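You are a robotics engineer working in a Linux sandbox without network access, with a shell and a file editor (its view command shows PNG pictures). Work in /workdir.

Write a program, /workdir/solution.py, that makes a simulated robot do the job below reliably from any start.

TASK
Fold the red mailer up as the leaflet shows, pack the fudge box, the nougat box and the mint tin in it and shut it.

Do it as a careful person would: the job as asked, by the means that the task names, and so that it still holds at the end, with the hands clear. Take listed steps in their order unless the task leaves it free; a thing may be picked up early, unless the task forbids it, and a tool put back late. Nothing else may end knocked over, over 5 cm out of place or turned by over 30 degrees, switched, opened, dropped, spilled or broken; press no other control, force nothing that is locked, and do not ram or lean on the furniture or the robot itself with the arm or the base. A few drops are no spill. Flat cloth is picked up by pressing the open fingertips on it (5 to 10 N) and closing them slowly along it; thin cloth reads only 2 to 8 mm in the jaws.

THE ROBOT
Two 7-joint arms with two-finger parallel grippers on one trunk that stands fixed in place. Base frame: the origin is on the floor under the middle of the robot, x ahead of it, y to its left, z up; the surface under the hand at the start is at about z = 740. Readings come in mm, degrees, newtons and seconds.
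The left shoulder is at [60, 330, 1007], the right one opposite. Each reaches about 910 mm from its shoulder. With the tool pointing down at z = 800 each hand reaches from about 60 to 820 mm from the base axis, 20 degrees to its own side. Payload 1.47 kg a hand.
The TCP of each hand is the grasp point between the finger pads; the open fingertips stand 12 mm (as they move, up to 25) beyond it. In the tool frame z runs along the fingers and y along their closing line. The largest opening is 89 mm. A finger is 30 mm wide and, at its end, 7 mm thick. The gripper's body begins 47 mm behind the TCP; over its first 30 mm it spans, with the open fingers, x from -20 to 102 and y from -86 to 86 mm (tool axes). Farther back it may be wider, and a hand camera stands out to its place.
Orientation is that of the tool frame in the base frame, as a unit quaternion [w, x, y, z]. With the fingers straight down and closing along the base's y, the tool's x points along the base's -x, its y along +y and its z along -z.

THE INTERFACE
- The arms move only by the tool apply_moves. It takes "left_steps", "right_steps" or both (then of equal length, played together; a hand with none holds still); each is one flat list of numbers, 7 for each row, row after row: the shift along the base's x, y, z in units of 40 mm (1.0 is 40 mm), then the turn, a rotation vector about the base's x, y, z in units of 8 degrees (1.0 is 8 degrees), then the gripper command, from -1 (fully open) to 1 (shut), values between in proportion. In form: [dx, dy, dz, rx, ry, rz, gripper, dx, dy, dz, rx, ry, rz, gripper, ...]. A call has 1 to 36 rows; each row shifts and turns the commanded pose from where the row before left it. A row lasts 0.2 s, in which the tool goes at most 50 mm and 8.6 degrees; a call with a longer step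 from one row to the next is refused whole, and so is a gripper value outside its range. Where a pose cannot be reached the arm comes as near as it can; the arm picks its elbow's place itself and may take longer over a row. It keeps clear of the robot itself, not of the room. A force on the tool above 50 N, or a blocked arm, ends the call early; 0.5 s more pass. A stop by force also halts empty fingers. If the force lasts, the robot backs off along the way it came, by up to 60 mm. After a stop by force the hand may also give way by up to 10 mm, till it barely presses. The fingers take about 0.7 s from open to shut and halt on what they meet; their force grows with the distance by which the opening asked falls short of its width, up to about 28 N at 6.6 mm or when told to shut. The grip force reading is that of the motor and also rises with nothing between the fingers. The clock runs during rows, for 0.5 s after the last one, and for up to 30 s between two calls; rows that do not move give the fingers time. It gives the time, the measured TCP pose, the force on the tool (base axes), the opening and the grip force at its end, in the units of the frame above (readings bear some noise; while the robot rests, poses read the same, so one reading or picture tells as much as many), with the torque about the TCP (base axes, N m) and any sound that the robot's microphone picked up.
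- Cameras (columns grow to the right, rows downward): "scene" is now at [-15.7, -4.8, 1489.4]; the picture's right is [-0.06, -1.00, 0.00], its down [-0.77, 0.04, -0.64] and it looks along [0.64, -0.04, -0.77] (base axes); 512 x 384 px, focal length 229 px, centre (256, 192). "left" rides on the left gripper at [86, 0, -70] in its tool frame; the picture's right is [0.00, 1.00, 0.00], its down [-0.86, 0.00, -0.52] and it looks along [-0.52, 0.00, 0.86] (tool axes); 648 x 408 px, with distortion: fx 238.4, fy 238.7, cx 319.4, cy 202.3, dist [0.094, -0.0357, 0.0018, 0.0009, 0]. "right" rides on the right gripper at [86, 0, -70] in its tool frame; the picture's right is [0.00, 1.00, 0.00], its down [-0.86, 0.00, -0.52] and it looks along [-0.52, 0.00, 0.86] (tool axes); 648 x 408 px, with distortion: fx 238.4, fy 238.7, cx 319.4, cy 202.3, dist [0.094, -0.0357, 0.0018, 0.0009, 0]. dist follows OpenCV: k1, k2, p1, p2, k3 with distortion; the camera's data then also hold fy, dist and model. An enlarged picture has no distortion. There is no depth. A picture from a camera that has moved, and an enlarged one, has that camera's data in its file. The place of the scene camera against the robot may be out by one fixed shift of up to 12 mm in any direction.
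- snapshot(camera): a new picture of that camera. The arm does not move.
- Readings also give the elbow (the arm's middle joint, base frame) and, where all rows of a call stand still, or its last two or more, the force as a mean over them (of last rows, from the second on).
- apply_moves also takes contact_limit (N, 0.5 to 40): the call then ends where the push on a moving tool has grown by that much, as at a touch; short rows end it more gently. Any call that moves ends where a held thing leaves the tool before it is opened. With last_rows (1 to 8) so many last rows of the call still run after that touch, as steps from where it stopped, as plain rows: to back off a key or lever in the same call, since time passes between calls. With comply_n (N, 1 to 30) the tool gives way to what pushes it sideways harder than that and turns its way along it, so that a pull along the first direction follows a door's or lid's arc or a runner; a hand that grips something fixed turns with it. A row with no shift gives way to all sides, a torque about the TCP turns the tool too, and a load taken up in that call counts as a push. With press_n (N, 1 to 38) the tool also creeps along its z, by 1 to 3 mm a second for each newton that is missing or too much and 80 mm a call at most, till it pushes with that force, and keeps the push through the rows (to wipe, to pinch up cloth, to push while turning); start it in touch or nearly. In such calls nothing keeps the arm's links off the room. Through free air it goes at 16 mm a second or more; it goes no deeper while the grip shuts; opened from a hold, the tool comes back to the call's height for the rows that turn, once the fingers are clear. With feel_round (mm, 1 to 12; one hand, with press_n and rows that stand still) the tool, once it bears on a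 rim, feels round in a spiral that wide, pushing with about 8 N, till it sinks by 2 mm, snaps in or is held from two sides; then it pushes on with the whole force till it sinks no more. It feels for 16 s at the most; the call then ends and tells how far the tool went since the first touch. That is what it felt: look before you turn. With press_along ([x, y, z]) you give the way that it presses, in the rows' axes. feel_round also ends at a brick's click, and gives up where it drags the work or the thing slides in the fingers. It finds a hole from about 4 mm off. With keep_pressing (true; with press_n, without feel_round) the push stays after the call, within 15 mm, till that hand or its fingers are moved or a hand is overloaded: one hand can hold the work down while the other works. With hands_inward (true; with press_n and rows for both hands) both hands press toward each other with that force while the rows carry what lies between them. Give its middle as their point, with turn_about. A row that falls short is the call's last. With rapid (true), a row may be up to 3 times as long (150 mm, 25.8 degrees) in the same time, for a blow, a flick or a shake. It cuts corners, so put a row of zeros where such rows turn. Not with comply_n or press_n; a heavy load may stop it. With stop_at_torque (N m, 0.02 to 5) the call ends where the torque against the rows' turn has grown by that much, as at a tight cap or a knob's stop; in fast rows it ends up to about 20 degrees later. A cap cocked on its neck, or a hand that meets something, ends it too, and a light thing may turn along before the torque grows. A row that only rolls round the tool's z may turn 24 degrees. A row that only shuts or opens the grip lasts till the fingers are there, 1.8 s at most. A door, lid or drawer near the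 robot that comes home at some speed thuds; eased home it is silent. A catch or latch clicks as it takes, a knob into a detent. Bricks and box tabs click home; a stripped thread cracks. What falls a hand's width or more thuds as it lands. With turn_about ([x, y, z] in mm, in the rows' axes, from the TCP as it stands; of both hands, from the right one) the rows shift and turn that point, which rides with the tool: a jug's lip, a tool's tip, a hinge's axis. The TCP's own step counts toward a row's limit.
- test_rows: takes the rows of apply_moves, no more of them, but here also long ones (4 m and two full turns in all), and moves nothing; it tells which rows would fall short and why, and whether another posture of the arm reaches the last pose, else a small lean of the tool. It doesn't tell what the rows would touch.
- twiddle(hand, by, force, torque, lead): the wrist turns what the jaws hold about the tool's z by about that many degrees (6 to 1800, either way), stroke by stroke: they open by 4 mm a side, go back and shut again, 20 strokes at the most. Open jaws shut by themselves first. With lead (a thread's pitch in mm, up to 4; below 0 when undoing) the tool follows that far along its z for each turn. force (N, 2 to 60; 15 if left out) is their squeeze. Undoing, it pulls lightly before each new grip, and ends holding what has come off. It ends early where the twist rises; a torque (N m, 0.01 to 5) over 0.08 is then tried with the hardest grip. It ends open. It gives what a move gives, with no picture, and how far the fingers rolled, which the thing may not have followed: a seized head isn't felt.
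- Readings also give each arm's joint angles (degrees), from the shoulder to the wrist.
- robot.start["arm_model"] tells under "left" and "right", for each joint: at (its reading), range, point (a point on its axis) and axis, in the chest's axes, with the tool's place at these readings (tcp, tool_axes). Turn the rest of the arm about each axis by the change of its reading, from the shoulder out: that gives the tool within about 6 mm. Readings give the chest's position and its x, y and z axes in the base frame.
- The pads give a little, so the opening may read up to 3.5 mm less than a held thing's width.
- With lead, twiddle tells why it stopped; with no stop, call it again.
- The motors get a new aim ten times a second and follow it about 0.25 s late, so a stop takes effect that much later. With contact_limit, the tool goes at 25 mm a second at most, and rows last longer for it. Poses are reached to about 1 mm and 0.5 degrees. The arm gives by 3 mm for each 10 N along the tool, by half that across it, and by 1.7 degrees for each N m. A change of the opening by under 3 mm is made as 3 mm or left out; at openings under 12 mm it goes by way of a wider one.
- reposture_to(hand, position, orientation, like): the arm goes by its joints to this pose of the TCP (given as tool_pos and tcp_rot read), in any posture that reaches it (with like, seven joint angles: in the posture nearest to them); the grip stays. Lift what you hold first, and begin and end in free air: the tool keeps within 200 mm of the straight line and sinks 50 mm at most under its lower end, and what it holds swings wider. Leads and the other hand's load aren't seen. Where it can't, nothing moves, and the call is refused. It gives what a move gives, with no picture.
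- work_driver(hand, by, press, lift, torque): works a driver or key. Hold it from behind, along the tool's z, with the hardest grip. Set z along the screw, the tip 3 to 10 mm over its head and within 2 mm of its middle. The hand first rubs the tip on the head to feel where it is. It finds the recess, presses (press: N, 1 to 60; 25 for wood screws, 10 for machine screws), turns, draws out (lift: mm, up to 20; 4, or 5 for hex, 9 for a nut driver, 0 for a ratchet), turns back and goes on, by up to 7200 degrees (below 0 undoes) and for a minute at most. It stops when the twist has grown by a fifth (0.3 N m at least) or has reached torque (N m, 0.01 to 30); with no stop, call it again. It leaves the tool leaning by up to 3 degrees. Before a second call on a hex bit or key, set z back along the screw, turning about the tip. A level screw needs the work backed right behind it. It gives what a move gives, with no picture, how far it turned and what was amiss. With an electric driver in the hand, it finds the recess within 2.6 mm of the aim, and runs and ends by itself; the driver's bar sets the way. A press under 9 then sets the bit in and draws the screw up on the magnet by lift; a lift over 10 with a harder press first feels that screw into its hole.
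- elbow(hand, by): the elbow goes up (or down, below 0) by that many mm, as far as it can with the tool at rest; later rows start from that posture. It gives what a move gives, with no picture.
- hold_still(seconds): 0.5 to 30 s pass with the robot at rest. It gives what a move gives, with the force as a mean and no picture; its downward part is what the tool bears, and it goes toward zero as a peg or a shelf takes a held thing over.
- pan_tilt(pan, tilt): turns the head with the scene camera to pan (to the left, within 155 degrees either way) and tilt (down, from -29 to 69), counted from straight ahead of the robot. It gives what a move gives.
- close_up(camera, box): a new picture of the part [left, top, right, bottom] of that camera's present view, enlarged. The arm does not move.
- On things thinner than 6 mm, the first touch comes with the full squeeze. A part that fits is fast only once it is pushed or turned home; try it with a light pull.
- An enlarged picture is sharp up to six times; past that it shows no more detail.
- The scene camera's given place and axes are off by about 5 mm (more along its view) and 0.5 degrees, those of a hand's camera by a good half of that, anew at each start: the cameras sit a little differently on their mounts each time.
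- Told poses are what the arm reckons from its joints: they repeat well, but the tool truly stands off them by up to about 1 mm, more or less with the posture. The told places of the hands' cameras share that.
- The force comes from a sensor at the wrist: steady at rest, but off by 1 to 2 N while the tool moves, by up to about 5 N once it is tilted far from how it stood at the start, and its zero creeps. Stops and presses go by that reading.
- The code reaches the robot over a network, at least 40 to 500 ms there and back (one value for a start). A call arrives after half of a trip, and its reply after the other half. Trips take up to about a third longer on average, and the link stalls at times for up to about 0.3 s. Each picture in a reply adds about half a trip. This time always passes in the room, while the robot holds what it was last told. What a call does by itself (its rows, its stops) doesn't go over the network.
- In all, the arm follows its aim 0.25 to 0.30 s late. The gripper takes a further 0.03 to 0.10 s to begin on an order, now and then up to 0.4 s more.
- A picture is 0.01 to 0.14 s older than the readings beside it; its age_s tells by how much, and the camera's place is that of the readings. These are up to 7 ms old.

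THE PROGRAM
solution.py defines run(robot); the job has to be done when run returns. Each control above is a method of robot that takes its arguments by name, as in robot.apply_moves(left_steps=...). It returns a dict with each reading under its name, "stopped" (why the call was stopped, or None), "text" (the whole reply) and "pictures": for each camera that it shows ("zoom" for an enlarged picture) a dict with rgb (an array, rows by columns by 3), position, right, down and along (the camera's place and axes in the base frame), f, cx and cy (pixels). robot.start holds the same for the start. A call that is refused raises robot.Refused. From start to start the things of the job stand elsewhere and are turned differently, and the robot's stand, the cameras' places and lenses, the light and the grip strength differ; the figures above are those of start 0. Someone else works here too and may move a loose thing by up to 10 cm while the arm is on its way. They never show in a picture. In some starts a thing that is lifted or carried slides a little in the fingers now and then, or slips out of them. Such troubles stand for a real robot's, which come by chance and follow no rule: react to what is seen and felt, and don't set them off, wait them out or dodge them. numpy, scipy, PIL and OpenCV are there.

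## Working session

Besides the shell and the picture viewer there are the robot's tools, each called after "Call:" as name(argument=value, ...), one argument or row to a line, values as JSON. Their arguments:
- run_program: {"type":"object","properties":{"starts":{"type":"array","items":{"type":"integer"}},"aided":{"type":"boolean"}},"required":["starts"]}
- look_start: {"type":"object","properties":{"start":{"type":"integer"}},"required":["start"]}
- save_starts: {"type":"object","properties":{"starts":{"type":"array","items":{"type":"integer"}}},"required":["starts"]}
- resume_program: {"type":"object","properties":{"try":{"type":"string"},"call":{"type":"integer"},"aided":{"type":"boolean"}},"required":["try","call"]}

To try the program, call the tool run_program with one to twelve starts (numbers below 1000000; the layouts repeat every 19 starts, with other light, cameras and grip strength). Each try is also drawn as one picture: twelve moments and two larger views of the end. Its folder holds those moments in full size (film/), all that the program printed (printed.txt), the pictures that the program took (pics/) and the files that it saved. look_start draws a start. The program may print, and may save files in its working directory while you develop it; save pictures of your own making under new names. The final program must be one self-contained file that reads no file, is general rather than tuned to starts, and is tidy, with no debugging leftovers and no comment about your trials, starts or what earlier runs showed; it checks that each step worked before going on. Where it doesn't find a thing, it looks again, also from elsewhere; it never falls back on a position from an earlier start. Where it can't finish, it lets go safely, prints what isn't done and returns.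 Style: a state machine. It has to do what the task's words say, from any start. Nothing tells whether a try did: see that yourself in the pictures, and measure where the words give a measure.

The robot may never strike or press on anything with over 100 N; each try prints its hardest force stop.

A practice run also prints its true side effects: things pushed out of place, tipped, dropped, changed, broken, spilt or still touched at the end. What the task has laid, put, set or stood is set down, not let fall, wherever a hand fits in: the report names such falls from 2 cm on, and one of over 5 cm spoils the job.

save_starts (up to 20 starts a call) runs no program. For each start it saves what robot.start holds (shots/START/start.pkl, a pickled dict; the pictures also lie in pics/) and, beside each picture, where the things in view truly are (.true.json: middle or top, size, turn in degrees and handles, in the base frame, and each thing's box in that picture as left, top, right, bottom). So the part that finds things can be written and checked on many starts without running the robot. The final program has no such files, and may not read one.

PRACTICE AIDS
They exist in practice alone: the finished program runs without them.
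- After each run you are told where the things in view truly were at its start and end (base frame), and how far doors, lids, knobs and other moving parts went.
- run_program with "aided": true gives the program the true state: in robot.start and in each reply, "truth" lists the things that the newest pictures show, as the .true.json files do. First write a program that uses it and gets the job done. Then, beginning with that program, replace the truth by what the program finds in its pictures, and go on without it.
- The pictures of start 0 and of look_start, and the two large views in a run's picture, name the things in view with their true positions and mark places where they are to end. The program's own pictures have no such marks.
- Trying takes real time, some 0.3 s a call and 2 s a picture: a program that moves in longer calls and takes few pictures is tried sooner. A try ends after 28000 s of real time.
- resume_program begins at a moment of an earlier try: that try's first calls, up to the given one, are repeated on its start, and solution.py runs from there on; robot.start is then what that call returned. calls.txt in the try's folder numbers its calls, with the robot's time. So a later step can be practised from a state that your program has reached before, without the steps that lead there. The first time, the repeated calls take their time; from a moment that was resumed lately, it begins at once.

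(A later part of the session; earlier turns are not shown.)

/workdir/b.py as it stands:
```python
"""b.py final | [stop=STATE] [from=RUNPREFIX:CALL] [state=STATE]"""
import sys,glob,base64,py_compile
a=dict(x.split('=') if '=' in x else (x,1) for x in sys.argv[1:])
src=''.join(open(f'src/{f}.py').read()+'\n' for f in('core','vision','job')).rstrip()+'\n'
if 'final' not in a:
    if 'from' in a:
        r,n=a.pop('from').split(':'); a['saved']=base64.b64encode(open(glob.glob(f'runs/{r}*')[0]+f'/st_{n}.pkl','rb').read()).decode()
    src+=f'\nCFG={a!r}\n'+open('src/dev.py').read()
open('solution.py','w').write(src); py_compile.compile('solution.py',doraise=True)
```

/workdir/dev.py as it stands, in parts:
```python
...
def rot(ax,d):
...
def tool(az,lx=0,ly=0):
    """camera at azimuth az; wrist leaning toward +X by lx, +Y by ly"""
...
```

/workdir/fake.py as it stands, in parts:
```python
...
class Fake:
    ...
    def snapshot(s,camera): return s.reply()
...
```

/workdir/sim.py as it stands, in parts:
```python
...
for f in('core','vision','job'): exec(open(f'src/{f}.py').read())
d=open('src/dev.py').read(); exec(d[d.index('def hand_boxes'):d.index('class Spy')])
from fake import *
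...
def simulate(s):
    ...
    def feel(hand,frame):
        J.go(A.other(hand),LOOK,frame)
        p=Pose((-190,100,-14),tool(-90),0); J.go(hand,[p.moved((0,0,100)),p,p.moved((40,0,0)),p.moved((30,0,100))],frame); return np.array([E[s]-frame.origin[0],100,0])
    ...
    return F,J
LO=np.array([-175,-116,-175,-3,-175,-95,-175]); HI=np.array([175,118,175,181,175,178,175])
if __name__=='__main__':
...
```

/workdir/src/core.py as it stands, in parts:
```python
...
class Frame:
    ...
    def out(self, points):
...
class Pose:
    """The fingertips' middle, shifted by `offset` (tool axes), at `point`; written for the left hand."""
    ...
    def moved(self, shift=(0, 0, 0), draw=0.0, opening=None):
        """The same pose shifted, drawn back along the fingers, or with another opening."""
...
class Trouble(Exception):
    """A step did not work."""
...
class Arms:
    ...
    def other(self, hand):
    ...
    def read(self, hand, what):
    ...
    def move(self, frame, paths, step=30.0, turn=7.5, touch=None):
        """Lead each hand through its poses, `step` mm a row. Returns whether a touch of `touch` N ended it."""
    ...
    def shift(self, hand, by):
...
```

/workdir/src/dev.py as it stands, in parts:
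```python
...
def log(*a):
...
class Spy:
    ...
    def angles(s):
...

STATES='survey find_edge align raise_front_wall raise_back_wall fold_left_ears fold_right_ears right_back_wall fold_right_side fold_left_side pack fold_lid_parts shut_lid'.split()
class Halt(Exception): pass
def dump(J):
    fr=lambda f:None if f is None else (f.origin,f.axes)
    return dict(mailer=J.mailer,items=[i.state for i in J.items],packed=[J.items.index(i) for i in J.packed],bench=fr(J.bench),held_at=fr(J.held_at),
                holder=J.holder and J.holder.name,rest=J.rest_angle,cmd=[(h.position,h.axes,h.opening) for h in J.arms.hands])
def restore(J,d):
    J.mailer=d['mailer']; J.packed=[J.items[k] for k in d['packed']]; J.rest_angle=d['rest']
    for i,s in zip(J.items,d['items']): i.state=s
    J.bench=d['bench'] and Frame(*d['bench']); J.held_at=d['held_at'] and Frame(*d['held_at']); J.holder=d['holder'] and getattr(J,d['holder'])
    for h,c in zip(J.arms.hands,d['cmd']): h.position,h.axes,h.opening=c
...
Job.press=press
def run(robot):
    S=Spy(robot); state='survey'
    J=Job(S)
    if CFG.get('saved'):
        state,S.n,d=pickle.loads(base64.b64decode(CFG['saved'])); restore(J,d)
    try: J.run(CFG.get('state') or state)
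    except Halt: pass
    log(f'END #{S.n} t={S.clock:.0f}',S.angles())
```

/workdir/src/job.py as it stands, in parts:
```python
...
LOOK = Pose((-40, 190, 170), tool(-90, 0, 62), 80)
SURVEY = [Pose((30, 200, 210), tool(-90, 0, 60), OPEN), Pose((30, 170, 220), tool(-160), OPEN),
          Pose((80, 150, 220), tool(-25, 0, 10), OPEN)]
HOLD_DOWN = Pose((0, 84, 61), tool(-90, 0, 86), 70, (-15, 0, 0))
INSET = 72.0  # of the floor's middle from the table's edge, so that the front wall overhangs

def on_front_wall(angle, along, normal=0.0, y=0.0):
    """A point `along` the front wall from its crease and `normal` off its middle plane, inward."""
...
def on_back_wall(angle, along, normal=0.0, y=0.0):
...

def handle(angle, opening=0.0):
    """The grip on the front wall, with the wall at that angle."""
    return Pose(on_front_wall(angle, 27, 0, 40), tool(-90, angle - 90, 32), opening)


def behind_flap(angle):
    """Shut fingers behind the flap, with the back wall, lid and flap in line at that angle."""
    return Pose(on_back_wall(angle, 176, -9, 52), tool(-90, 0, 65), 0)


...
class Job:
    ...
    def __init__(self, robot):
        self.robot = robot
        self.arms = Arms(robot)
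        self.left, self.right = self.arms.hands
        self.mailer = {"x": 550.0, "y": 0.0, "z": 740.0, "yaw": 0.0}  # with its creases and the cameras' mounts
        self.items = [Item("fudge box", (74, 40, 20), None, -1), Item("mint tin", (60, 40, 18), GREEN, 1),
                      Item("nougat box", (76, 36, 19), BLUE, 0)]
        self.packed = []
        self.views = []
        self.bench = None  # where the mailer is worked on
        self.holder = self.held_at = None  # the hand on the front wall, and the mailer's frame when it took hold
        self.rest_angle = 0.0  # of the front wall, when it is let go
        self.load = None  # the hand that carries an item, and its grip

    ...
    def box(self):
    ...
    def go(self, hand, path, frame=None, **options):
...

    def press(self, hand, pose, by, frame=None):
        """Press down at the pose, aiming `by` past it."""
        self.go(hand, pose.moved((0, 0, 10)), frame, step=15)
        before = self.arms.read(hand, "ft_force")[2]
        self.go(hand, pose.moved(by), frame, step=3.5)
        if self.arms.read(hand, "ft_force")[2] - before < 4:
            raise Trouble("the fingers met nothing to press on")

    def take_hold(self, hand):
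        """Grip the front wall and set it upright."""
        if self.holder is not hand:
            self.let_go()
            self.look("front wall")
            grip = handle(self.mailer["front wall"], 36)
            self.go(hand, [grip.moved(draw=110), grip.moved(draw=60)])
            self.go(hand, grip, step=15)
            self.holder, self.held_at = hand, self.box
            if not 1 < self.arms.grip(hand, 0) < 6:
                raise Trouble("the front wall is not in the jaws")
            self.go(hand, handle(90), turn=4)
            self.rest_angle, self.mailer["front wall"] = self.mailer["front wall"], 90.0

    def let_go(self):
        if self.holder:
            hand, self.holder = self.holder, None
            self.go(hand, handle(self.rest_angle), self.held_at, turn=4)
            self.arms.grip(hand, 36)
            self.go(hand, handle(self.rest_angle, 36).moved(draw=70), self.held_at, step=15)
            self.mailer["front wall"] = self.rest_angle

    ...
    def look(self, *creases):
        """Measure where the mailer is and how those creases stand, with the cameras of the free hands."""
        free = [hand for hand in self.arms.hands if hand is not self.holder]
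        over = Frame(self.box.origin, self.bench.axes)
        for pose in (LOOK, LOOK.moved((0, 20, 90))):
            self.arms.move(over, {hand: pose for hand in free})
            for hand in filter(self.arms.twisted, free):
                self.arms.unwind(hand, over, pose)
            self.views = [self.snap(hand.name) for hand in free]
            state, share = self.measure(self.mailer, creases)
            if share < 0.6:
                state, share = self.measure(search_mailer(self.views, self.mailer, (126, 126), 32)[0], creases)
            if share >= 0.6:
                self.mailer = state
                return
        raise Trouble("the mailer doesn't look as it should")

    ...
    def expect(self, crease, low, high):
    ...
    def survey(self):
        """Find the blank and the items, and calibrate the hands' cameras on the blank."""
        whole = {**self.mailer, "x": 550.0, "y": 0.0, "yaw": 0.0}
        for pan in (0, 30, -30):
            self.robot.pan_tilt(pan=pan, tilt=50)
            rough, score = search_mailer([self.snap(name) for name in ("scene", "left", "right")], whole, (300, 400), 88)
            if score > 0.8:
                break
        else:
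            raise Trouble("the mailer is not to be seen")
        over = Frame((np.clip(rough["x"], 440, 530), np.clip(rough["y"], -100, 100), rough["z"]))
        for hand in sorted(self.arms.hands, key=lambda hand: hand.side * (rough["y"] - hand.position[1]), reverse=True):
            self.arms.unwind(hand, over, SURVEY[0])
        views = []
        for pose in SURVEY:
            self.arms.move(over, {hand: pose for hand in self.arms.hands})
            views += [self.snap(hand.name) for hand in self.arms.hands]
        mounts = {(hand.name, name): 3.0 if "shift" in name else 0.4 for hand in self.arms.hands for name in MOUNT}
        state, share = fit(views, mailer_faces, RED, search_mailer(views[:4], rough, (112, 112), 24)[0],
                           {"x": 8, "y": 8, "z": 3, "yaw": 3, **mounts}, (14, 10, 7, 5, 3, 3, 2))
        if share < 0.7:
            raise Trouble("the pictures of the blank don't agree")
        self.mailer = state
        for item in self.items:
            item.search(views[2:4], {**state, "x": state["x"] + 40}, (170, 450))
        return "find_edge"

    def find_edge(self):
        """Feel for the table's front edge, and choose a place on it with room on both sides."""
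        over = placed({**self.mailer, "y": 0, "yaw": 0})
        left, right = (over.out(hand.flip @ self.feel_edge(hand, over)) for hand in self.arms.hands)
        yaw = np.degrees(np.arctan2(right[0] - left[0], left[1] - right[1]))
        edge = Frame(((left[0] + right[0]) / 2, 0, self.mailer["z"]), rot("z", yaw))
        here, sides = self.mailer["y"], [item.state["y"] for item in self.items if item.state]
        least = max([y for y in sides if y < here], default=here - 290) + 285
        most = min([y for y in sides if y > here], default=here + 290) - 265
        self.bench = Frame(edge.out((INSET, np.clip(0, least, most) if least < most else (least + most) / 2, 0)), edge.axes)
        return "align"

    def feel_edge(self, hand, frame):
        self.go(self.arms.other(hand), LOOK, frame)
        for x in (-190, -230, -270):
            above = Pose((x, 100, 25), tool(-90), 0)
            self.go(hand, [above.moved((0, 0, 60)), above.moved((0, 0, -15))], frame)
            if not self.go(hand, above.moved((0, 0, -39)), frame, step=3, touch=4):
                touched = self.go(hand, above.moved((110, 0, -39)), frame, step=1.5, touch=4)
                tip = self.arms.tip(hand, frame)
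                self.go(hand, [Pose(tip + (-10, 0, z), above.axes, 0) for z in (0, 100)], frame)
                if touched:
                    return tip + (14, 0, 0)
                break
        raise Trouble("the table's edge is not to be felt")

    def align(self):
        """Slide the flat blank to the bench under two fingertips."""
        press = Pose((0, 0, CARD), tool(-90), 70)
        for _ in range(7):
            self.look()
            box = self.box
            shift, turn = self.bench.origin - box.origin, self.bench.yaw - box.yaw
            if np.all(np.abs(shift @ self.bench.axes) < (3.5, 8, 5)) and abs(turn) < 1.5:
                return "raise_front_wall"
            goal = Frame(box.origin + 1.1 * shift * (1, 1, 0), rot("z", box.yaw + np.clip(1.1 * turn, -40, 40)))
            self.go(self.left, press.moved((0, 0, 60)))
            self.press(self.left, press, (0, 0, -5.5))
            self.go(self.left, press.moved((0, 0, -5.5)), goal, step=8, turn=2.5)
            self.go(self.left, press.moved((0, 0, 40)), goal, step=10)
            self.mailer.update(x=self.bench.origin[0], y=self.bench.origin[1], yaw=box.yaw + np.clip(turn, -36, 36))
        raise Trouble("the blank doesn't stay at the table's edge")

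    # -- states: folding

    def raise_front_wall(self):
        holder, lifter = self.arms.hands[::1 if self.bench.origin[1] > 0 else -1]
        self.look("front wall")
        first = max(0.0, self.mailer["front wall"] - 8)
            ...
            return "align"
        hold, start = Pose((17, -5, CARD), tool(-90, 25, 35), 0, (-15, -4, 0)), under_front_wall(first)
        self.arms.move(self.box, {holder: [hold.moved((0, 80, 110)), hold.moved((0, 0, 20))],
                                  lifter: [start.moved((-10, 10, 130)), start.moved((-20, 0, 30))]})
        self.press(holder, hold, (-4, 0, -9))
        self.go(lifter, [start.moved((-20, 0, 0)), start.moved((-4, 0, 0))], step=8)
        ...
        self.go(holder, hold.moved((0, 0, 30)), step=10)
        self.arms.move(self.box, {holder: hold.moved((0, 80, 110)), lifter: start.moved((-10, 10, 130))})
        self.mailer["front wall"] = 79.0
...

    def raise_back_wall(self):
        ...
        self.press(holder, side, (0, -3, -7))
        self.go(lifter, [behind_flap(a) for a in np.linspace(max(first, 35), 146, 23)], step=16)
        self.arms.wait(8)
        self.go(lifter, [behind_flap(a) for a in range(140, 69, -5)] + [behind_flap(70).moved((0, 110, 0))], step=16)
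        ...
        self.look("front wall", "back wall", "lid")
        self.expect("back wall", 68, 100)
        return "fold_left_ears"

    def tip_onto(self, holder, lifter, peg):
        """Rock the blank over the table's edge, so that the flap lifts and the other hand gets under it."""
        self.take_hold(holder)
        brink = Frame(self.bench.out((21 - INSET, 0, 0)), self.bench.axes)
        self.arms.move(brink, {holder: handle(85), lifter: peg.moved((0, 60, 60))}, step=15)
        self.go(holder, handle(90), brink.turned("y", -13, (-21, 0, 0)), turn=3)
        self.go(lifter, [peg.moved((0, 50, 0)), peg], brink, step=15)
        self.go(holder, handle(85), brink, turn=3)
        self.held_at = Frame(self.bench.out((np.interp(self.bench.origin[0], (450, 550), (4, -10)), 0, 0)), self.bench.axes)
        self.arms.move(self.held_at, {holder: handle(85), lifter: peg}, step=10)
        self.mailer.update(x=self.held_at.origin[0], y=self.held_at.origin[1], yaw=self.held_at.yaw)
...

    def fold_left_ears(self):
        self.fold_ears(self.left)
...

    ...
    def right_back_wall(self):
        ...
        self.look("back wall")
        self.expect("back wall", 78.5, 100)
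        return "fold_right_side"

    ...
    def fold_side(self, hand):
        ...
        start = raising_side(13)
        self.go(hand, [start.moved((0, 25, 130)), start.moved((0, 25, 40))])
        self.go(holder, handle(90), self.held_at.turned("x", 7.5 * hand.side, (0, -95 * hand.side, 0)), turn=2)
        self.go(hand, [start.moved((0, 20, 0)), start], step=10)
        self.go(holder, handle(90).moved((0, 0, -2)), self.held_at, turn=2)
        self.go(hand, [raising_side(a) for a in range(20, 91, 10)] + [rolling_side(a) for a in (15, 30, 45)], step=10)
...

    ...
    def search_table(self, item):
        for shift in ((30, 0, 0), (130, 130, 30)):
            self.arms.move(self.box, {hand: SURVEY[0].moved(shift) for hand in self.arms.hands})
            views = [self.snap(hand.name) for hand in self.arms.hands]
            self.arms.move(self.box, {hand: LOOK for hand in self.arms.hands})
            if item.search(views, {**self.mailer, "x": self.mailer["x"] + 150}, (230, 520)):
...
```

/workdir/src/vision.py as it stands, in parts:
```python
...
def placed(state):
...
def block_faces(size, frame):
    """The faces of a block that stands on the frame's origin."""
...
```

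```bash
cd /workdir
python3 - <<'E'
j=open('src/job.py').read()
def rep(a,b,n=1):
    global j
    assert j.count(a)>=1,a
    j=j.replace(a,b)
rep('''def handle(angle, opening=0.0):
    """The grip on the front wall, with the wall at that angle."""
    return Pose(on_front_wall(angle, 27, 0, 40), tool(-90, angle - 90, 32), opening)
''','''def handle(angle, lean, opening=0.0):
    """The grip on the front wall, with the wall at that angle and the wrist leaning out."""
    return Pose(on_front_wall(angle, 27, 0, 40), tool(-90, angle - 90, lean), opening)
''')
rep('''    return Pose(on_back_wall(angle, 176, -9, 52), tool(-90, 0, 65), 0)''','''    swing = np.interp(angle, (70, 146), (0, -32))  # keeps the wrist away from the shoulder
    return Pose(on_back_wall(angle, 176, -9, 52), rot("z", swing) @ tool(-90, 0, 65), 0)''')
rep('''    def take_hold(self, hand):''','''    def take_hold(self, hand, lean=LEAN):''')
rep('''            grip = handle(self.mailer["front wall"], 36)
''','''            grip = handle(self.mailer["front wall"], lean, 36)
''')
rep('''            self.holder, self.held_at = hand, self.box
''','''            self.holder, self.held_at, self.lean = hand, self.box, lean
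''')
rep('''            self.go(hand, handle(90), turn=4)
            self.rest_angle, self.mailer["front wall"] = self.mailer["front wall"], 90.0
''','''            self.rest_angle, self.mailer["front wall"] = self.mailer["front wall"], 90.0
            self.go(hand, handle(90, lean), turn=4)
''')
rep("handle(self.rest_angle), self.held_at","handle(self.rest_angle, self.lean), self.held_at")
rep("handle(self.rest_angle, 36).moved(draw=70)","handle(self.rest_angle, self.lean, 36).moved(draw=70)")
rep('''        self.take_hold(holder)
        brink =''','''        self.take_hold(holder, 0)
        brink =''')
rep("{holder: handle(85), lifter: peg.moved((0, 60, 60))}","{holder: handle(85, 0), lifter: peg.moved((0, 60, 60))}")
rep('self.go(holder, handle(90), brink.turned','self.go(holder, handle(90, 0), brink.turned')
rep("self.go(holder, handle(85), brink, turn=3)","self.go(holder, handle(85, 0), brink, turn=3)")
rep("{holder: handle(85), lifter: peg}","{holder: handle(85, 0), lifter: peg}")
rep('self.go(holder, handle(90), self.held_at.turned','self.go(holder, handle(90, LEAN), self.held_at.turned')
rep("handle(90).moved((0, 0, -2))","handle(90, LEAN).moved((0, 0, -2))")
rep('''INSET = 72.0''','''LEAN = 32.0  # of the hand that holds the front wall, to leave the other hand room
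INSET = 72.0''')
rep('''        self.rest_angle = 0.0  # of the front wall, when it is let go
''','''        self.lean = self.rest_angle = 0.0  # of that hand, and of the wall when it is let go
''')
rep('''        over = Frame(self.box.origin, self.bench.axes)
''','''        over = Frame(np.maximum(self.box.origin, (445, -np.inf, 0)), self.bench.axes)
''')
rep('''        over = Frame((np.clip(rough["x"], 440, 530)''','''        over = Frame((np.clip(rough["x"], 445, 530)''')
rep('''        self.go(self.arms.other(hand), LOOK, frame)
''','''        self.go(self.arms.other(hand), LOOK.moved((50, 0, 0)), frame)
''')
rep('''        self.expect("back wall", 68, 100)
        return "fold_left_ears"
''','''        self.expect("back wall", 68, 100)
        return "make_room"
''')
rep('''    def fold_left_ears(self):''','''    def make_room(self):
        """Slide the mailer away from the robot, if it is too near for the arms to reach it from the sides."""
        distance = 445 + abs(self.bench.origin[1]) / 4
        if self.mailer["x"] < distance - 15:
            hand = self.right if self.bench.origin[1] > 0 else self.left
            self.take_hold(hand, 0)
            self.held_at = Frame(self.bench.out((distance - self.bench.origin[0], 0, 0)), self.bench.axes)
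            self.go(hand, handle(90, 0), self.held_at, step=10)
            self.mailer.update(x=self.held_at.origin[0], y=self.held_at.origin[1], yaw=self.held_at.yaw)
            self.let_go()
        return "fold_left_ears"

    def fold_left_ears(self):''')
rep('''        self.go(hand, [start.moved((0, 25, 130)), start.moved((0, 25, 40))])
''','''        self.go(hand, [start.moved((0, 35, 130)), start.moved((0, 8, 0), 50)])
''')
rep("[start.moved((0, 20, 0)), start]","[start.moved((0, 8, 0)), start]")
rep('''        here, sides = self.mailer["y"], [item.state["y"] for item in self.items if item.state]
        least = max([y for y in sides if y < here], default=here - 290) + 285
        most = min([y for y in sides if y > here], default=here + 290) - 265
''','''        here = self.mailer["y"]
        sides = [y for item in self.items if item.state for y in block_faces(item.size, placed(item.state))[0][:, 1]]
        least = max([y for y in sides if y < here], default=here - 250) + 250
        most = min([y for y in sides if y > here], default=here + 250) - 250
''')
rep('''                                  lifter: [start.moved((-10, 10, 130)), start.moved((-20, 0, 30))]})
''','''                                  lifter: [above, start.moved((-20, 0, 30))]})
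''')
rep("lifter: start.moved((-10, 10, 130))})","lifter: above})")
rep('''        self.arms.move(self.box, {holder: [hold.moved((0, 80, 110)), hold''','''        above = Pose((-100, 50, 130), tool(-90), start.opening)
        self.arms.move(self.box, {holder: [hold.moved((0, 80, 110)), hold''')
open('src/job.py','w').write(j)
s=open('sim.py').read()
s=s.replace("J.go(A.other(hand),LOOK,frame)","J.go(A.other(hand),LOOK.moved((50,0,0)),frame)").replace("HI=np.array([175,118,175,181,","HI=np.array([175,118,175,172,")
open('sim.py','w').write(s)
d=open('src/dev.py').read()
d=d.replace("raise_back_wall fold_left_ears","raise_back_wall make_room fold_left_ears").replace("rest=J.rest_angle,","rest=J.rest_angle,lean=J.lean,").replace("J.rest_angle=d['rest']","J.rest_angle=d['rest']; J.lean=d['lean']")
open('src/dev.py','w').write(d)
E
(python3 sim.py 1 6 11 17 8 14 16 g > /tmp/a.txt &  python3 sim.py 4 5 7 9 13 18 12 g > /tmp/b.txt; wait); cat /tmp/a.txt /tmp/b.txt
```

```text
1 [337.   0.] 589s find_edge l q4=168 | align l gap6 | raise_front_wall l q3=175 | raise_back_wall l q4=166 | make_room l q3=175
6 [340.  99.] 587s find_edge l q4=168 | raise_back_wall r q3=175 | make_room r q3=173
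11 [334.  95.] 596s find_edge l q4=167 | raise_back_wall r q3=175 | make_room r q3=175
17 [340.   0.] 585s find_edge r q3=175 | align r q4=167 | raise_front_wall l q3=175 | make_room l q3=175 | pack r q7=-175
8 [387. -21.] 587s raise_front_wall l q3=175 | raise_back_wall l q3=174 | make_room l q3=169
14 [387.   0.] 578s raise_front_wall l q3=175 | raise_back_wall l q3=169 | make_room l q3=169
16 [392. -74.] 578s raise_back_wall l q3=175 | pack r q7=-170
4 [447.  -1.] 568s 
5 [550.   0.] 556s 
7 [460.  83.] 563s 
9 [432. 108.] 587s fold_left_side l q7=-172
13 [450.  21.] 566s 
18 [450.  24.] 562s align l gap-10
12 [ 500. -133.] 555s 
```

```bash
cd /workdir && python3 - <<'E'
j=open('src/job.py').read()
j=j.replace('''            self.go(self.left, press.moved((0, 0, 60)))
''','''            self.arms.shift(self.right, (0, min(0, shift[1]) - 20, 0))
            self.go(self.left, press.moved((0, 0, 60)))
''')
j=j.replace("self.mailer.update(x=self.bench.origin[0], y=self.bench.origin[1], yaw=box.yaw + np.clip(turn, -36, 36))","self.mailer.update(x=self.bench.origin[0], y=self.bench.origin[1], yaw=box.yaw + np.clip(turn, -36, 36))")
open('src/job.py','w').write(j)
E
python3 sim.py 18 g; python3 b.py; cat > lg.sh <<'E'
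d=$(ls -d runs/${1:-*}* | tail -1); echo $d; cat $d/log.txt | tr -s ' ' | grep -v 'left the tool' | cut -c1-220 | sed -n "${2:-1},\$p"; tail -4 $d/printed.txt
E
```

```text
18 [450.  24.] 565s 
```

Call:
run_program(
  starts=[17],
  aided=true,
)

```text
start 17: the program ran to its end; ended at 410 s after 254 calls; force stops 0; side effects: none; picture: runs/038_start17/film.png
truly, at the start (base frame, mm): red mailer middle [422.0, -78.0, 741.0], turned -117.0 degrees; fudge box middle [371.0, -323.0, 750.0], turned -124.0 degrees; red mailer inside top [426.0, -80.0, 743.0], turned -117.0 degrees; nougat box middle [479.0, 314.0, 749.0], turned -9.0 degrees; mint tin middle [464.0, -312.0, 749.0], turned -68.0 degrees; red mailer right lid wing middle [510.0, -233.0, 741.0], turned to 0.0 degrees (shut 90.0, open 0.0); red mailer right back ear middle [440.0, -205.0, 741.0], turned to 0.0 degrees (shut 90.0, open 0.0); red mailer tuck flap middle [618.0, -178.0, 741.0], turned to -0.0 degrees (shut 90.0, open 0.0); red mailer lid middle [555.0, -146.0, 741.0], turned to -0.0 degrees (shut 90.0, open 0.0); red mailer right inner wall middle [339.0, -240.0, 741.0], turned to -0.0 degrees (shut 90.0, open 0.0); red mailer right wall top middle [354.0, -212.0, 741.0], turned to -0.0 degrees (shut 90.0, open 0.0); red mailer right outer wall middle [369.0, -183.0, 741.0], turned to -0.0 degrees (shut 90.0, open 0.0); red mailer back wall middle [489.0, -113.0, 741.0], turned to -0.0 degrees (shut 90.0, open 0.0); red mailer left front ear middle [404.0, 49.0, 741.0], turned to -0.0 degrees (shut 90.0, open 0.0); red mailer left outer wall middle [476.0, 26.0, 741.0], turned to -0.0 degrees (shut 90.0, open 0.0); red mailer left wall top middle [490.0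, 55.0, 741.0], turned to -0.0 degrees (shut 90.0, open 0.0)
truly, at the end (base frame, mm): red mailer middle [344.0, 1.0, 742.0], turned -94.0 degrees; fudge box middle [371.0, -323.0, 750.0], turned -124.0 degrees; red mailer inside top [348.0, 1.0, 743.0], turned -94.0 degrees; nougat box middle [479.0, 314.0, 749.0], turned -9.0 degrees; mint tin middle [464.0, -312.0, 749.0], turned -68.0 degrees; red mailer front wall middle [269.0, 7.0, 742.0], turned to 0.0 degrees (shut 90.0, open 0.0); red mailer back wall middle [420.0, -5.0, 741.0], turned to -0.0 degrees (shut 90.0, open 0.0); red mailer right inner wall middle [331.0, -180.0, 742.0], turned to -0.0 degrees (shut 90.0, open 0.0); red mailer right wall top middle [333.0, -148.0, 742.0], turned to 0.0 degrees (shut 90.0, open 0.0); red mailer right back ear middle [410.0, -109.0, 742.0], turned to 0.0 degrees (shut 90.0, open 0.0); red mailer right outer wall middle [335.0, -116.0, 742.0], turned to 0.0 degrees (shut 90.0, open 0.0); red mailer left outer wall middle [353.0, 118.0, 742.0], turned to 0.1 degrees (shut 90.0, open 0.0); red mailer right front ear middle [263.0, -98.0, 742.0], turned to 0.0 degrees (shut 90.0, open 0.0); red mailer left front ear middle [279.0, 112.0, 742.0], turned to 0.0 degrees (shut 90.0, open 0.0); red mailer left back ear middle [426.0, 100.0, 742.0], turned to 0.0 degrees (shut 90.0, open 0.0); red mailer right lid wing middle [486.0, -108.0, 742.0], turned to 0.0 degrees (shut 90.0, open 0.0)
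truly, parts that move: red mailer right lid wing turns from 90 (shut) to 0 (open) degrees: 0 at the start, 0 to 0 on the way, 0 at the end; red mailer right back ear turns from 90 (shut) to 0 (open) degrees: 0 at the start, 0 to 0 on the way, 0 at the end; red mailer tuck flap turns from 90 (shut) to 0 (open) degrees: -0 at the start, -0 to -0 on the way, -0 at the end; red mailer lid turns from 90 (shut) to 0 (open) degrees: -0 at the start, -0 to -0 on the way, 0 at the end; red mailer right inner wall turns from 90 (shut) to 0 (open) degrees: -0 at the start, -0 to -0 on the way, -0 at the end; red mailer right wall top turns from 90 (shut) to 0 (open) degrees: -0 at the start, -0 to -0 on the way, 0 at the end; red mailer right outer wall turns from 90 (shut) to 0 (open) degrees: -0 at the start, -0 to 0.1 on the way, 0 at the end; red mailer back wall turns from 90 (shut) to 0 (open) degrees: -0 at the start, -0 to -0 on the way, -0 at the end
align: the blank doesn't stay at the table's edge
align: the blank doesn't stay at the table's edge
align: the blank doesn't stay at the table's edge
Not done: align and all that follows. The mailer is not shut.
```

```bash
cd /workdir; bash lg.sh
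```

```text
runs/038_start17
== #0 survey t=0
#12 item fudge box True (370,-323,56) err(-0.7,-0.2,-0.0) z=750.0 tilt=0
#12 item mint tin True (463,-311,-68) err(-1.2,1.3,0.4) z=749.0 tilt=0
#12 item nougat box True (480,314,-10) err(0.8,0.4,-1.0) z=749.0 tilt=0
== #15 find_edge t=23
== #25 align t=56
#29 look (421,-79,-27.2) sh=0.91 err(-0.6,-0.6,-0.2) | 0.1s
#33 press left [-3.9 2.7 11.3]
#40 look (358,-4,-10.1) sh=0.93 err(-0.7,-0.4,-0.1) | 0.2s
#44 press left [-3. 4.2 14.9]
#51 look (347,-0,-6.7) sh=0.94 err(-1.5,-0.2,0.3) | 0.2s
#55 press left [-3.7 2.7 14.9]
#62 look (345,1,-6.2) sh=0.94 err(-1.4,-0.2,-0.2) | 0.2s
#66 press left [-3.9 3.5 14.9]
#72 look (344,1,-6.1) sh=0.94 err(-0.8,-0.5,-0.1) | 0.2s
#76 press left [-1.4 3.1 14. ]
#82 look (343,2,-6.0) sh=0.94 err(-0.6,-0.4,0.0) | 0.2s
#86 press left [-4. 3.2 14.3]
#92 look (344,2,-5.8) sh=0.95 err(-1.3,-0.5,0.2) | 0.2s
#96 press left [-3.4 3.4 13.5]
#99 FAIL Trouble("the blank doesn't stay at the table's edge")
== #103 align t=183
#107 look (344,2,-5.8) sh=0.94 err(-1.1,-0.4,0.2) | 0.2s
#111 press left [-3.1 4.4 17.8]
#117 look (344,1,-5.7) sh=0.94 err(-1.1,0.1,0.3) | 0.2s
#121 press left [-4.2 4. 16. ]
#127 look (343,1,-5.7) sh=0.95 err(-1.5,0.1,0.3) | 0.2s
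#131 press left [-3. 3.3 14.5]
#137 look (344,1,-5.6) sh=0.94 err(-1.2,0.2,0.4) | 0.2s
#141 press left [-4. 3.4 13.6]
#147 look (344,1,-5.4) sh=0.93 err(-0.8,-0.3,-0.4) | 0.2s
#151 press left [-4.3 3.9 15.2]
#157 look (343,1,-5.4) sh=0.94 err(-1.6,0.2,-0.4) | 0.2s
#161 press left [-4.3 3.8 15.7]
#167 look (343,1,-5.2) sh=0.93 err(-0.7,0.2,-0.2) | 0.2s
#171 press left [-4.1 3.7 16.2]
#175 FAIL Trouble("the blank doesn't stay at the table's edge")
== #179 align t=298
#183 look (343,1,-5.2) sh=0.93 err(-0.5,0.0,-0.2) | 0.2s
#187 press left [-3.2 3.8 15.1]
#193 look (343,2,-5.0) sh=0.93 err(-1.1,-0.4,0.0) | 0.2s
#197 press left [-2.4 3.6 14.5]
#203 look (343,1,-4.8) sh=0.94 err(-0.9,0.2,0.2) | 0.2s
#207 press left [-2.8 3.8 15.1]
#213 look (343,1,-4.7) sh=0.93 err(-0.9,0.4,0.3) | 0.2s
#217 press left [-3.8 3.1 15.4]
#223 look (343,1,-4.7) sh=0.92 err(-0.9,0.4,0.3) | 0.2s
#227 press left [-2.9 3.1 13.8]
#233 look (343,1,-4.6) sh=0.93 err(-0.6,0.4,-0.6) | 0.2s
#237 press left [-1.3 3.3 13.4]
#243 look (343,1,-4.6) sh=0.93 err(-0.6,0.1,-0.6) | 0.2s
#247 press left [-1.9 4. 14.1]
#250 FAIL Trouble("the blank doesn't stay at the table's edge")
END #254 t=410 bw=-0 fw=0 lbe=0 lfe=0 low=0 rbe=0 rfe=0 riw=-0 rlw=0 row=0 rwt=0
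align: the blank doesn't stay at the table's edge
align: the blank doesn't stay at the table's edge
align: the blank doesn't stay at the table's edge
Not done: align and all that follows. The mailer is not shut.
```

```bash
cd /workdir && python3 - <<'E'
j=open('src/job.py').read()
a=j.index('    def align(self):'); b=j.index('    # -- states: folding')
j=j[:a]+'''    def align(self):
        """Slide the flat blank to the bench, with a hand on each side wall."""
        press = Pose((0, 112, CARD), tool(0), 0)
        for _ in range(5):
            self.look()
            box = self.box
            shift, turn = self.bench.origin - box.origin, self.bench.yaw - box.yaw
            if np.all(np.abs(shift @ self.bench.axes) < (3.5, 8, 5)) and abs(turn) < 1.5:
                return "raise_front_wall"
            goal = Frame(box.origin + 1.1 * shift * (1, 1, 0), rot("z", box.yaw + 1.1 * turn))
            self.both(press.moved((0, 0, 70)), box)
            self.both(press.moved((0, 0, 8)), box)
            self.both(press.moved((0, 0, -4)), box, step=3)
            self.both(press.moved((0, 0, -4)), goal, step=8, turn=2.5)
            self.both(press.moved((0, 0, 40)), goal, step=10)
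            self.mailer.update(x=self.bench.origin[0], y=self.bench.origin[1], yaw=self.bench.yaw)
        raise Trouble("the blank doesn't stay at the table's edge")

'''+j[b:]
j=j.replace('''    def press(self, hand''','''    def both(self, pose, frame, **options):
        self.arms.move(frame, dict.fromkeys(self.arms.hands, pose), **options)

    def press(self, hand''')
j=j.replace("self.arms.move(over, {hand: pose for hand in self.arms.hands})","self.both(pose, over)")
j=j.replace("self.arms.move(self.box, {hand: SURVEY[0].moved(shift) for hand in self.arms.hands})","self.both(SURVEY[1].moved(shift), self.box)")
j=j.replace("self.arms.move(self.box, {hand: LOOK for hand in self.arms.hands})","self.both(LOOK, self.box)")
open('src/job.py','w').write(j)
E
(python3 sim.py 1 6 11 17 8 14 2 g > /tmp/a.txt &  python3 sim.py 5 9 10 15 18 12 13 g > /tmp/b.txt; wait); cat /tmp/a.txt /tmp/b.txt; python3 b.py from=038:25; sed -n 24,26p runs/038*/calls.txt
```

```text
1 [337.   0.] 588s find_edge l q4=168 | align l q4=170 | align r q4=170 | raise_front_wall l q3=175 | raise_back_wall l q4=166 | make_room l q3=175
6 [340.  99.] 593s find_edge l q4=168 | align l q4=171 | align r q3=175 | raise_back_wall r q3=175 | make_room r q3=173
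11 [334.  95.] 593s find_edge l q4=167 | align l q4=172 | raise_back_wall r q3=175 | make_room r q3=175
17 [340.   0.] 586s find_edge r q3=175 | align l q4=166 | align r q3=175 | raise_front_wall l q3=175 | make_room l q3=175 | pack r q7=-175
8 [387. -21.] 592s align r q4=166 | raise_front_wall l q3=175 | raise_back_wall l q3=174 | make_room l q3=169
14 [387.   0.] 582s align l q3=170 | raise_front_wall l q3=175 | raise_back_wall l q3=169 | make_room l q3=169
2 [540.   0.] 558s 
5 [550.   0.] 561s fold_right_side r q7=-169
9 [432. 108.] 589s fold_left_side l q7=-170
10 [492. 103.] 575s fold_left_side l q7=-170
15 [484.  47.] 569s 
18 [450.  24.] 575s 
12 [ 500. -133.] 564s fold_right_side r q7=-171
13 [450.  21.] 578s 
24 54.6 s apply_moves
25 56.4 s apply_moves
26 58.9 s apply_moves
```

Call:
resume_program(
  try="038_start17",
  call=25,
  aided=true,
)

```text
start 17: the program ran to its end; ended at 428 s after 182 calls; force stops 0; side effects: none; picture: runs/039_start17/film.png
truly, at the start (base frame, mm): red mailer middle [422.0, -78.0, 741.0], turned -117.0 degrees; fudge box middle [371.0, -323.0, 750.0], turned -124.0 degrees; red mailer inside top [426.0, -80.0, 743.0], turned -117.0 degrees; nougat box middle [479.0, 314.0, 749.0], turned -9.0 degrees; mint tin middle [464.0, -312.0, 749.0], turned -68.0 degrees; red mailer right lid wing middle [510.0, -233.0, 741.0], turned to 0.0 degrees (shut 90.0, open 0.0); red mailer right back ear middle [440.0, -205.0, 741.0], turned to 0.0 degrees (shut 90.0, open 0.0); red mailer tuck flap middle [618.0, -178.0, 741.0], turned to -0.0 degrees (shut 90.0, open 0.0); red mailer lid middle [555.0, -146.0, 741.0], turned to -0.0 degrees (shut 90.0, open 0.0); red mailer right inner wall middle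 [339.0, -240.0, 741.0], turned to -0.0 degrees (shut 90.0, open 0.0); red mailer right wall top middle [354.0, -212.0, 741.0], turned to -0.0 degrees (shut 90.0, open 0.0); red mailer right outer wall middle [369.0, -183.0, 741.0], turned to -0.0 degrees (shut 90.0, open 0.0); red mailer back wall middle [489.0, -113.0, 741.0], turned to -0.0 degrees (shut 90.0, open 0.0); red mailer left front ear middle [404.0, 49.0, 741.0], turned to -0.0 degrees (shut 90.0, open 0.0); red mailer left outer wall middle [476.0, 26.0, 741.0], turned to -0.0 degrees (shut 90.0, open 0.0); red mailer left wall top middle [490.0, 55.0, 741.0], turned to -0.0 degrees (shut 90.0, open 0.0)
truly, at the end (base frame, mm): red mailer middle [441.0, -1.0, 741.0], turned -90.0 degrees; fudge box middle [371.0, -323.0, 750.0], turned -124.0 degrees; red mailer inside top [445.0, -1.0, 743.0], turned -90.0 degrees; nougat box middle [479.0, 314.0, 749.0], turned -9.0 degrees; mint tin middle [464.0, -312.0, 749.0], turned -68.0 degrees; red mailer tuck flap middle [525.0, -1.0, 911.0], turned to 1.3 degrees (shut 90.0, open 0.0); red mailer left lid wing middle [510.0, 97.0, 842.0], turned to 0.1 degrees (shut 90.0, open 0.0); red mailer right lid wing middle [510.0, -99.0, 842.0], turned to -1.2 degrees (shut 90.0, open 0.0); red mailer left front ear middle [408.0, 85.0, 773.0], turned to 89.0 degrees (shut 90.0, open 0.0); red mailer lid middle [510.0, -1.0, 842.0], turned to 0.1 degrees (shut 90.0, open 0.0); red mailer front wall middle [388.0, -1.0, 769.0], turned to 76.1 degrees (shut 90.0, open 0.0); red mailer left back ear middle [474.0, 85.0, 773.0], turned to 86.6 degrees (shut 90.0, open 0.0); red mailer right front ear middle [407.0, -86.0, 773.0], turned to 87.8 degrees (shut 90.0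, open 0.0); red mailer right inner wall middle [440.0, -182.0, 742.0], turned to 0.2 degrees (shut 90.0, open 0.0); red mailer right wall top middle [440.0, -151.0, 742.0], turned to 0.6 degrees (shut 90.0, open 0.0); red mailer right back ear middle [474.0, -87.0, 773.0], turned to 87.5 degrees (shut 90.0, open 0.0)
truly, parts that move: red mailer right lid wing turns from 90 (shut) to 0 (open) degrees: 0 at the start, -3 to 0 on the way, -1.2 at the end; red mailer right back ear turns from 90 (shut) to 0 (open) degrees: 0 at the start, -1.2 to 150 on the way, 87.5 at the end; red mailer tuck flap turns from 90 (shut) to 0 (open) degrees: -0 at the start, -0 to 1.8 on the way, 1.3 at the end; red mailer lid turns from 90 (shut) to 0 (open) degrees: -0 at the start, -0 to 14.9 on the way, 0.1 at the end; red mailer right inner wall turns from 90 (shut) to 0 (open) degrees: -0 at the start, -0 to 0.2 on the way, 0.2 at the end; red mailer right wall top turns from 90 (shut) to 0 (open) degrees: -0 at the start, -0 to 0.6 on the way, 0.6 at the end; red mailer right outer wall turns from 90 (shut) to 0 (open) degrees: -0 at the start, -0 to 0.4 on the way, 0 at the end; red mailer back wall turns from 90 (shut) to 0 (open) degrees: -0 at the start, -0.9 to 93 on the way, 77.3 at the end
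right back wall: the back wall stands at 78 degrees
right back wall: the back wall stands at 78 degrees
right back wall: the back wall stands at 78 degrees
Not done: right back wall and all that follows. The mailer is not shut.
```

```bash
cd /workdir; bash lg.sh
```

```text
runs/039_start17
== #25 align t=0
#29 look (421,-79,-27.2) sh=0.92 err(-0.7,-0.7,-0.2) | 0.2s
#39 look (349,3,-1.9) sh=0.94 err(-1.7,-0.6,0.1) | 0.2s
#49 look (346,1,-1.1) sh=0.91 err(-1.4,0.1,-0.1) | 0.2s
== #49 raise_front_wall t=107
#52 look (346,1,-1.1) sh=0.91 err(-1.4,0.1,-0.1) fw=0 | 0.3s
#53 JOINT left [-92 2 166 158 -73 35 48]
#55 press right [-1.1 4.7 20.1]
#65 look (346,2,-1.3) sh=0.93 err(-1.4,-0.3,-0.3) fw=80 | 0.3s
== #65 raise_back_wall t=144
#68 look (346,2,-1.4) sh=0.92 err(-1.5,-0.3,-0.4) fw=80 bw=0 | 0.5s
#71 look (346,2,-1.4) sh=0.93 err(-1.5,-0.3,-0.4) fw=80 | 0.3s
#86 press left [-3.1 3.1 15.8]
#90 press left [-4.3 3.2 21.2]
#98 look (343,1,0.0) sh=0.85 err(-0.4,-0.0,0.0) fw=79 bw=80 lid=2 | 0.6s
== #98 make_room t=210
#101 look (343,1,0.0) sh=0.82 err(-0.3,0.0,0.0) fw=79 | 0.3s
== #109 fold_left_ears t=228
#112 look (445,-1,-0.1) sh=0.67 err(-0.3,-0.7,-0.1) fw=78 | 0.2s
#118 look (444,-1,-0.2) sh=0.85 err(-1.5,-0.6,-0.2) bw=74/75 | 0.2s
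#130 look (444,-1,-0.3) sh=0.85 err(-1.1,-0.8,-0.3) bw=71/72 lfe=84/89 lbe=88/87 | 0.5s
== #130 fold_right_ears t=275
#136 look (444,-0,-0.0) sh=0.92 err(-0.5,-0.4,-0.0) fw=77 | lfe~84/89 0.4s
#142 look (443,-1,-0.0) sh=0.85 err(-0.7,-1.0,-0.0) bw=71/72 | lfe~84/89 0.3s
#154 look (443,-1,0.0) sh=0.85 err(-1.0,-0.6,0.0) bw=68/69 rfe=84/88 rbe=87/88 | lfe~84/89 0.4s
== #154 right_back_wall t=328
#156 look (443,-1,0.0) sh=0.86 err(-1.0,-0.6,0.0) bw=68/69 | lfe~84/89 0.2s
#162 look (443,-0,-0.0) sh=0.83 err(-0.8,-0.2,-0.0) bw=78/79 | lfe~84/89 0.2s
#162 FAIL Trouble('the back wall stands at 78 degrees')
== #167 right_back_wall t=356
#170 look (442,-1,-0.1) sh=0.91 err(-0.7,-0.6,-0.1) fw=76 | lfe~84/89 0.3s
#176 look (441,-1,-0.2) sh=0.87 err(-0.5,0.2,-0.2) bw=76/77 | lfe~84/89 0.3s
#182 look (442,-1,-0.2) sh=0.86 err(-0.3,0.4,-0.2) bw=78/79 | lfe~84/89 0.3s
#182 FAIL Trouble('the back wall stands at 78 degrees')
== #187 right_back_wall t=392
#190 look (441,-1,-0.2) sh=0.90 err(-0.9,-0.9,-0.2) fw=76 | lfe~84/89 0.3s
#196 look (441,-1,-0.2) sh=0.85 err(-0.2,0.4,-0.2) bw=76/77 | lfe~84/89 0.2s
#202 look (441,-1,-0.2) sh=0.84 err(-0.2,-0.2,-0.2) bw=78/79 | lfe~84/89 0.2s
#202 FAIL Trouble('the back wall stands at 78 degrees')
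END #207 t=428 fw=76 lbe=87 lfe=89 llw=0 lid=0 rbe=88 rfe=88 riw=0 rlw=-1 rwt=1 tf=1
right back wall: the back wall stands at 78 degrees
right back wall: the back wall stands at 78 degrees
right back wall: the back wall stands at 78 degrees
Not done: right back wall and all that follows. The mailer is not shut.
```

```bash
cd /workdir
python3 - <<'E'
d=open('src/dev.py').read()
d=d.replace("def run(robot):","""_wait=Arms.wait
def wait(A,seconds):
    _wait(A,seconds)
    if CFG.get('spy'):
        r=A.robot; f=[A.read(h,'ft_force') for h in A.hands]; r.snapshot(camera='scene'); log(f'#{r.n} held',*f,r.angles())
Arms.wait=wait
def run(robot):""")
open('src/dev.py','w').write(d)
E
python3 b.py from=039:65 spy=1 stop=fold_left_ears; sed -n 64,66p runs/039*/calls.txt; grep -h "back wall" -r runs/02[1-4]*/log.txt | head; grep -h -o "bw=[0-9]*" runs/021*/log.txt | tr '\n' ' '
```

```text
64 144.0 s snapshot
65 144.2 s snapshot
66 145.6 s apply_moves
bw= bw=2 bw=74 bw=37 bw=75 bw=83 bw=80 bw=79 bw=73 bw=68 bw=68 
```

Call:
resume_program(
  try="039_start17",
  call=65,
  aided=true,
)

```text
start 17: the program ran to its end; ended at 226 s after 45 calls; force stops 0; side effects: none; picture: runs/040_start17/film.png
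truly, at the start (base frame, mm): red mailer middle [422.0, -78.0, 741.0], turned -117.0 degrees; fudge box middle [371.0, -323.0, 750.0], turned -124.0 degrees; red mailer inside top [426.0, -80.0, 743.0], turned -117.0 degrees; nougat box middle [479.0, 314.0, 749.0], turned -9.0 degrees; mint tin middle [464.0, -312.0, 749.0], turned -68.0 degrees; red mailer right lid wing middle [510.0, -233.0, 741.0], turned to 0.0 degrees (shut 90.0, open 0.0); red mailer right back ear middle [440.0, -205.0, 741.0], turned to 0.0 degrees (shut 90.0, open 0.0); red mailer tuck flap middle [618.0, -178.0, 741.0], turned to -0.0 degrees (shut 90.0, open 0.0); red mailer lid middle [555.0, -146.0, 741.0], turned to -0.0 degrees (shut 90.0, open 0.0); red mailer right inner wall middle [339.0, -240.0, 741.0], turned to -0.0 degrees (shut 90.0, open 0.0); red mailer right wall top middle [354.0, -212.0, 741.0], turned to -0.0 degrees (shut 90.0, open 0.0); red mailer right outer wall middle [369.0, -183.0, 741.0], turned to -0.0 degrees (shut 90.0, open 0.0); red mailer back wall middle [489.0, -113.0, 741.0], turned to -0.0 degrees (shut 90.0, open 0.0); red mailer left front ear middle [404.0, 49.0, 741.0], turned to -0.0 degrees (shut 90.0, open 0.0); red mailer left outer wall middle [476.0, 26.0, 741.0], turned to -0.0 degrees (shut 90.0, open 0.0); red mailer left wall top middle [490.0, 55.0, 741.0], turned to -0.0 degrees (shut 90.0, open 0.0)
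truly, at the end (base frame, mm): red mailer middle [445.0, 0.0, 741.0], turned -90.0 degrees; fudge box middle [371.0, -323.0, 750.0], turned -124.0 degrees; red mailer inside top [449.0, 0.0, 743.0], turned -90.0 degrees; nougat box middle [479.0, 314.0, 749.0], turned -9.0 degrees; mint tin middle [464.0, -312.0, 749.0], turned -68.0 degrees; red mailer front wall middle [393.0, 0.0, 770.0], turned to 78.8 degrees (shut 90.0, open 0.0); red mailer left front ear middle [393.0, 105.0, 768.0], turned to -1.1 degrees (shut 90.0, open 0.0); red mailer lid middle [518.0, 0.0, 841.0], turned to 0.4 degrees (shut 90.0, open 0.0); red mailer left lid wing middle [517.0, 98.0, 841.0], turned to 0.1 degrees (shut 90.0, open 0.0); red mailer back wall middle [499.0, 0.0, 770.0], turned to 75.1 degrees (shut 90.0, open 0.0); red mailer left outer wall middle [445.0, 118.0, 742.0], turned to 0.1 degrees (shut 90.0, open 0.0); red mailer left back ear middle [499.0, 105.0, 768.0], turned to -1.2 degrees (shut 90.0, open 0.0); red mailer tuck flap middle [534.0, 0.0, 909.0], turned to 1.4 degrees (shut 90.0, open 0.0); red mailer right lid wing middle [517.0, -98.0, 841.0], turned to 0.0 degrees (shut 90.0, open 0.0); red mailer right front ear middle [393.0, -105.0, 768.0], turned to -1.1 degrees (shut 90.0, open 0.0); red mailer left wall top middle [445.0, 150.0, 742.0], turned to -0.4 degrees (shut 90.0, open 0.0)
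truly, parts that move: red mailer right lid wing turns from 90 (shut) to 0 (open) degrees: 0 at the start, 0 to 0.1 on the way, 0 at the end; red mailer right back ear turns from 90 (shut) to 0 (open) degrees: 0 at the start, -1.2 to 0.1 on the way, -1.2 at the end; red mailer tuck flap turns from 90 (shut) to 0 (open) degrees: -0 at the start, -0 to 1.9 on the way, 1.4 at the end; red mailer lid turns from 90 (shut) to 0 (open) degrees: -0 at the start, -0 to 14.9 on the way, 0.4 at the end; red mailer right inner wall turns from 90 (shut) to 0 (open) degrees: -0 at the start, -0 to -0 on the way, -0 at the end; red mailer right wall top turns from 90 (shut) to 0 (open) degrees: -0 at the start, -0 to 0.2 on the way, 0.2 at the end; red mailer right outer wall turns from 90 (shut) to 0 (open) degrees: -0 at the start, -0 to 0.7 on the way, 0 at the end; red mailer back wall turns from 90 (shut) to 0 (open) degrees: -0 at the start, -0.8 to 80.2 on the way, 75.1 at the end
```

```bash
cd /workdir; bash lg.sh; ls $(ls -d runs/* | tail -1)/pics | grep png | tr '\n' ' '
```

```text
runs/040_start17
== #65 raise_back_wall t=0
#68 look (345,1,-1.4) sh=0.92 err(-1.2,0.2,-0.4) fw=80 bw=0 | 0.5s
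#71 look (345,1,-1.4) sh=0.92 err(-1.2,0.3,-0.4) fw=80 | 0.4s
#86 press left [-3.5 2.8 16.4]
#90 press left [-3.8 3.4 22.2]
#93 held [-3.9 3.1 21.9] [-0.3 0.8 0.4] fw=80 lbe=-5 lfe=-1 liw=0 llw=0 low=-0 lwt=-0 lid=13 rfe=-1 rlw=0 tf=2
#99 look (343,2,0.3) sh=0.82 err(-0.7,-0.7,0.3) fw=80 bw=80 lid=2 | 0.6s
== #99 make_room t=209
#102 look (343,2,0.3) sh=0.82 err(-0.5,-0.6,0.3) fw=79 | 0.3s
END #110 t=226 bw=75 fw=79 lbe=-1 lfe=-1 llw=0 low=0 lwt=-0 lid=0 rfe=-1 rlw=0 tf=1
088_right.png 090_left.png 091_right.png 093_left.png 094_right.png 121_scene.png 126_left.png 127_right.png 130_left.png 131_right.png 
```

```bash
cd /workdir && python3 - <<'E'
j=open('src/job.py').read()
j=j.replace('''146, 23)], step=16)
        self.arms.wait(8)''','''146, 23)], step=16)
        self.arms.wait(24)''')
j=j.replace('self.expect("back wall", 78.5, 100)','self.expect("back wall", 76, 100)')
open('src/job.py','w').write(j)
E
python3 b.py from=039:154; sed -n 153,155p runs/039*/calls.txt
```

```text
153 328.3 s apply_moves
154 328.4 s snapshot
155 329.9 s apply_moves
```

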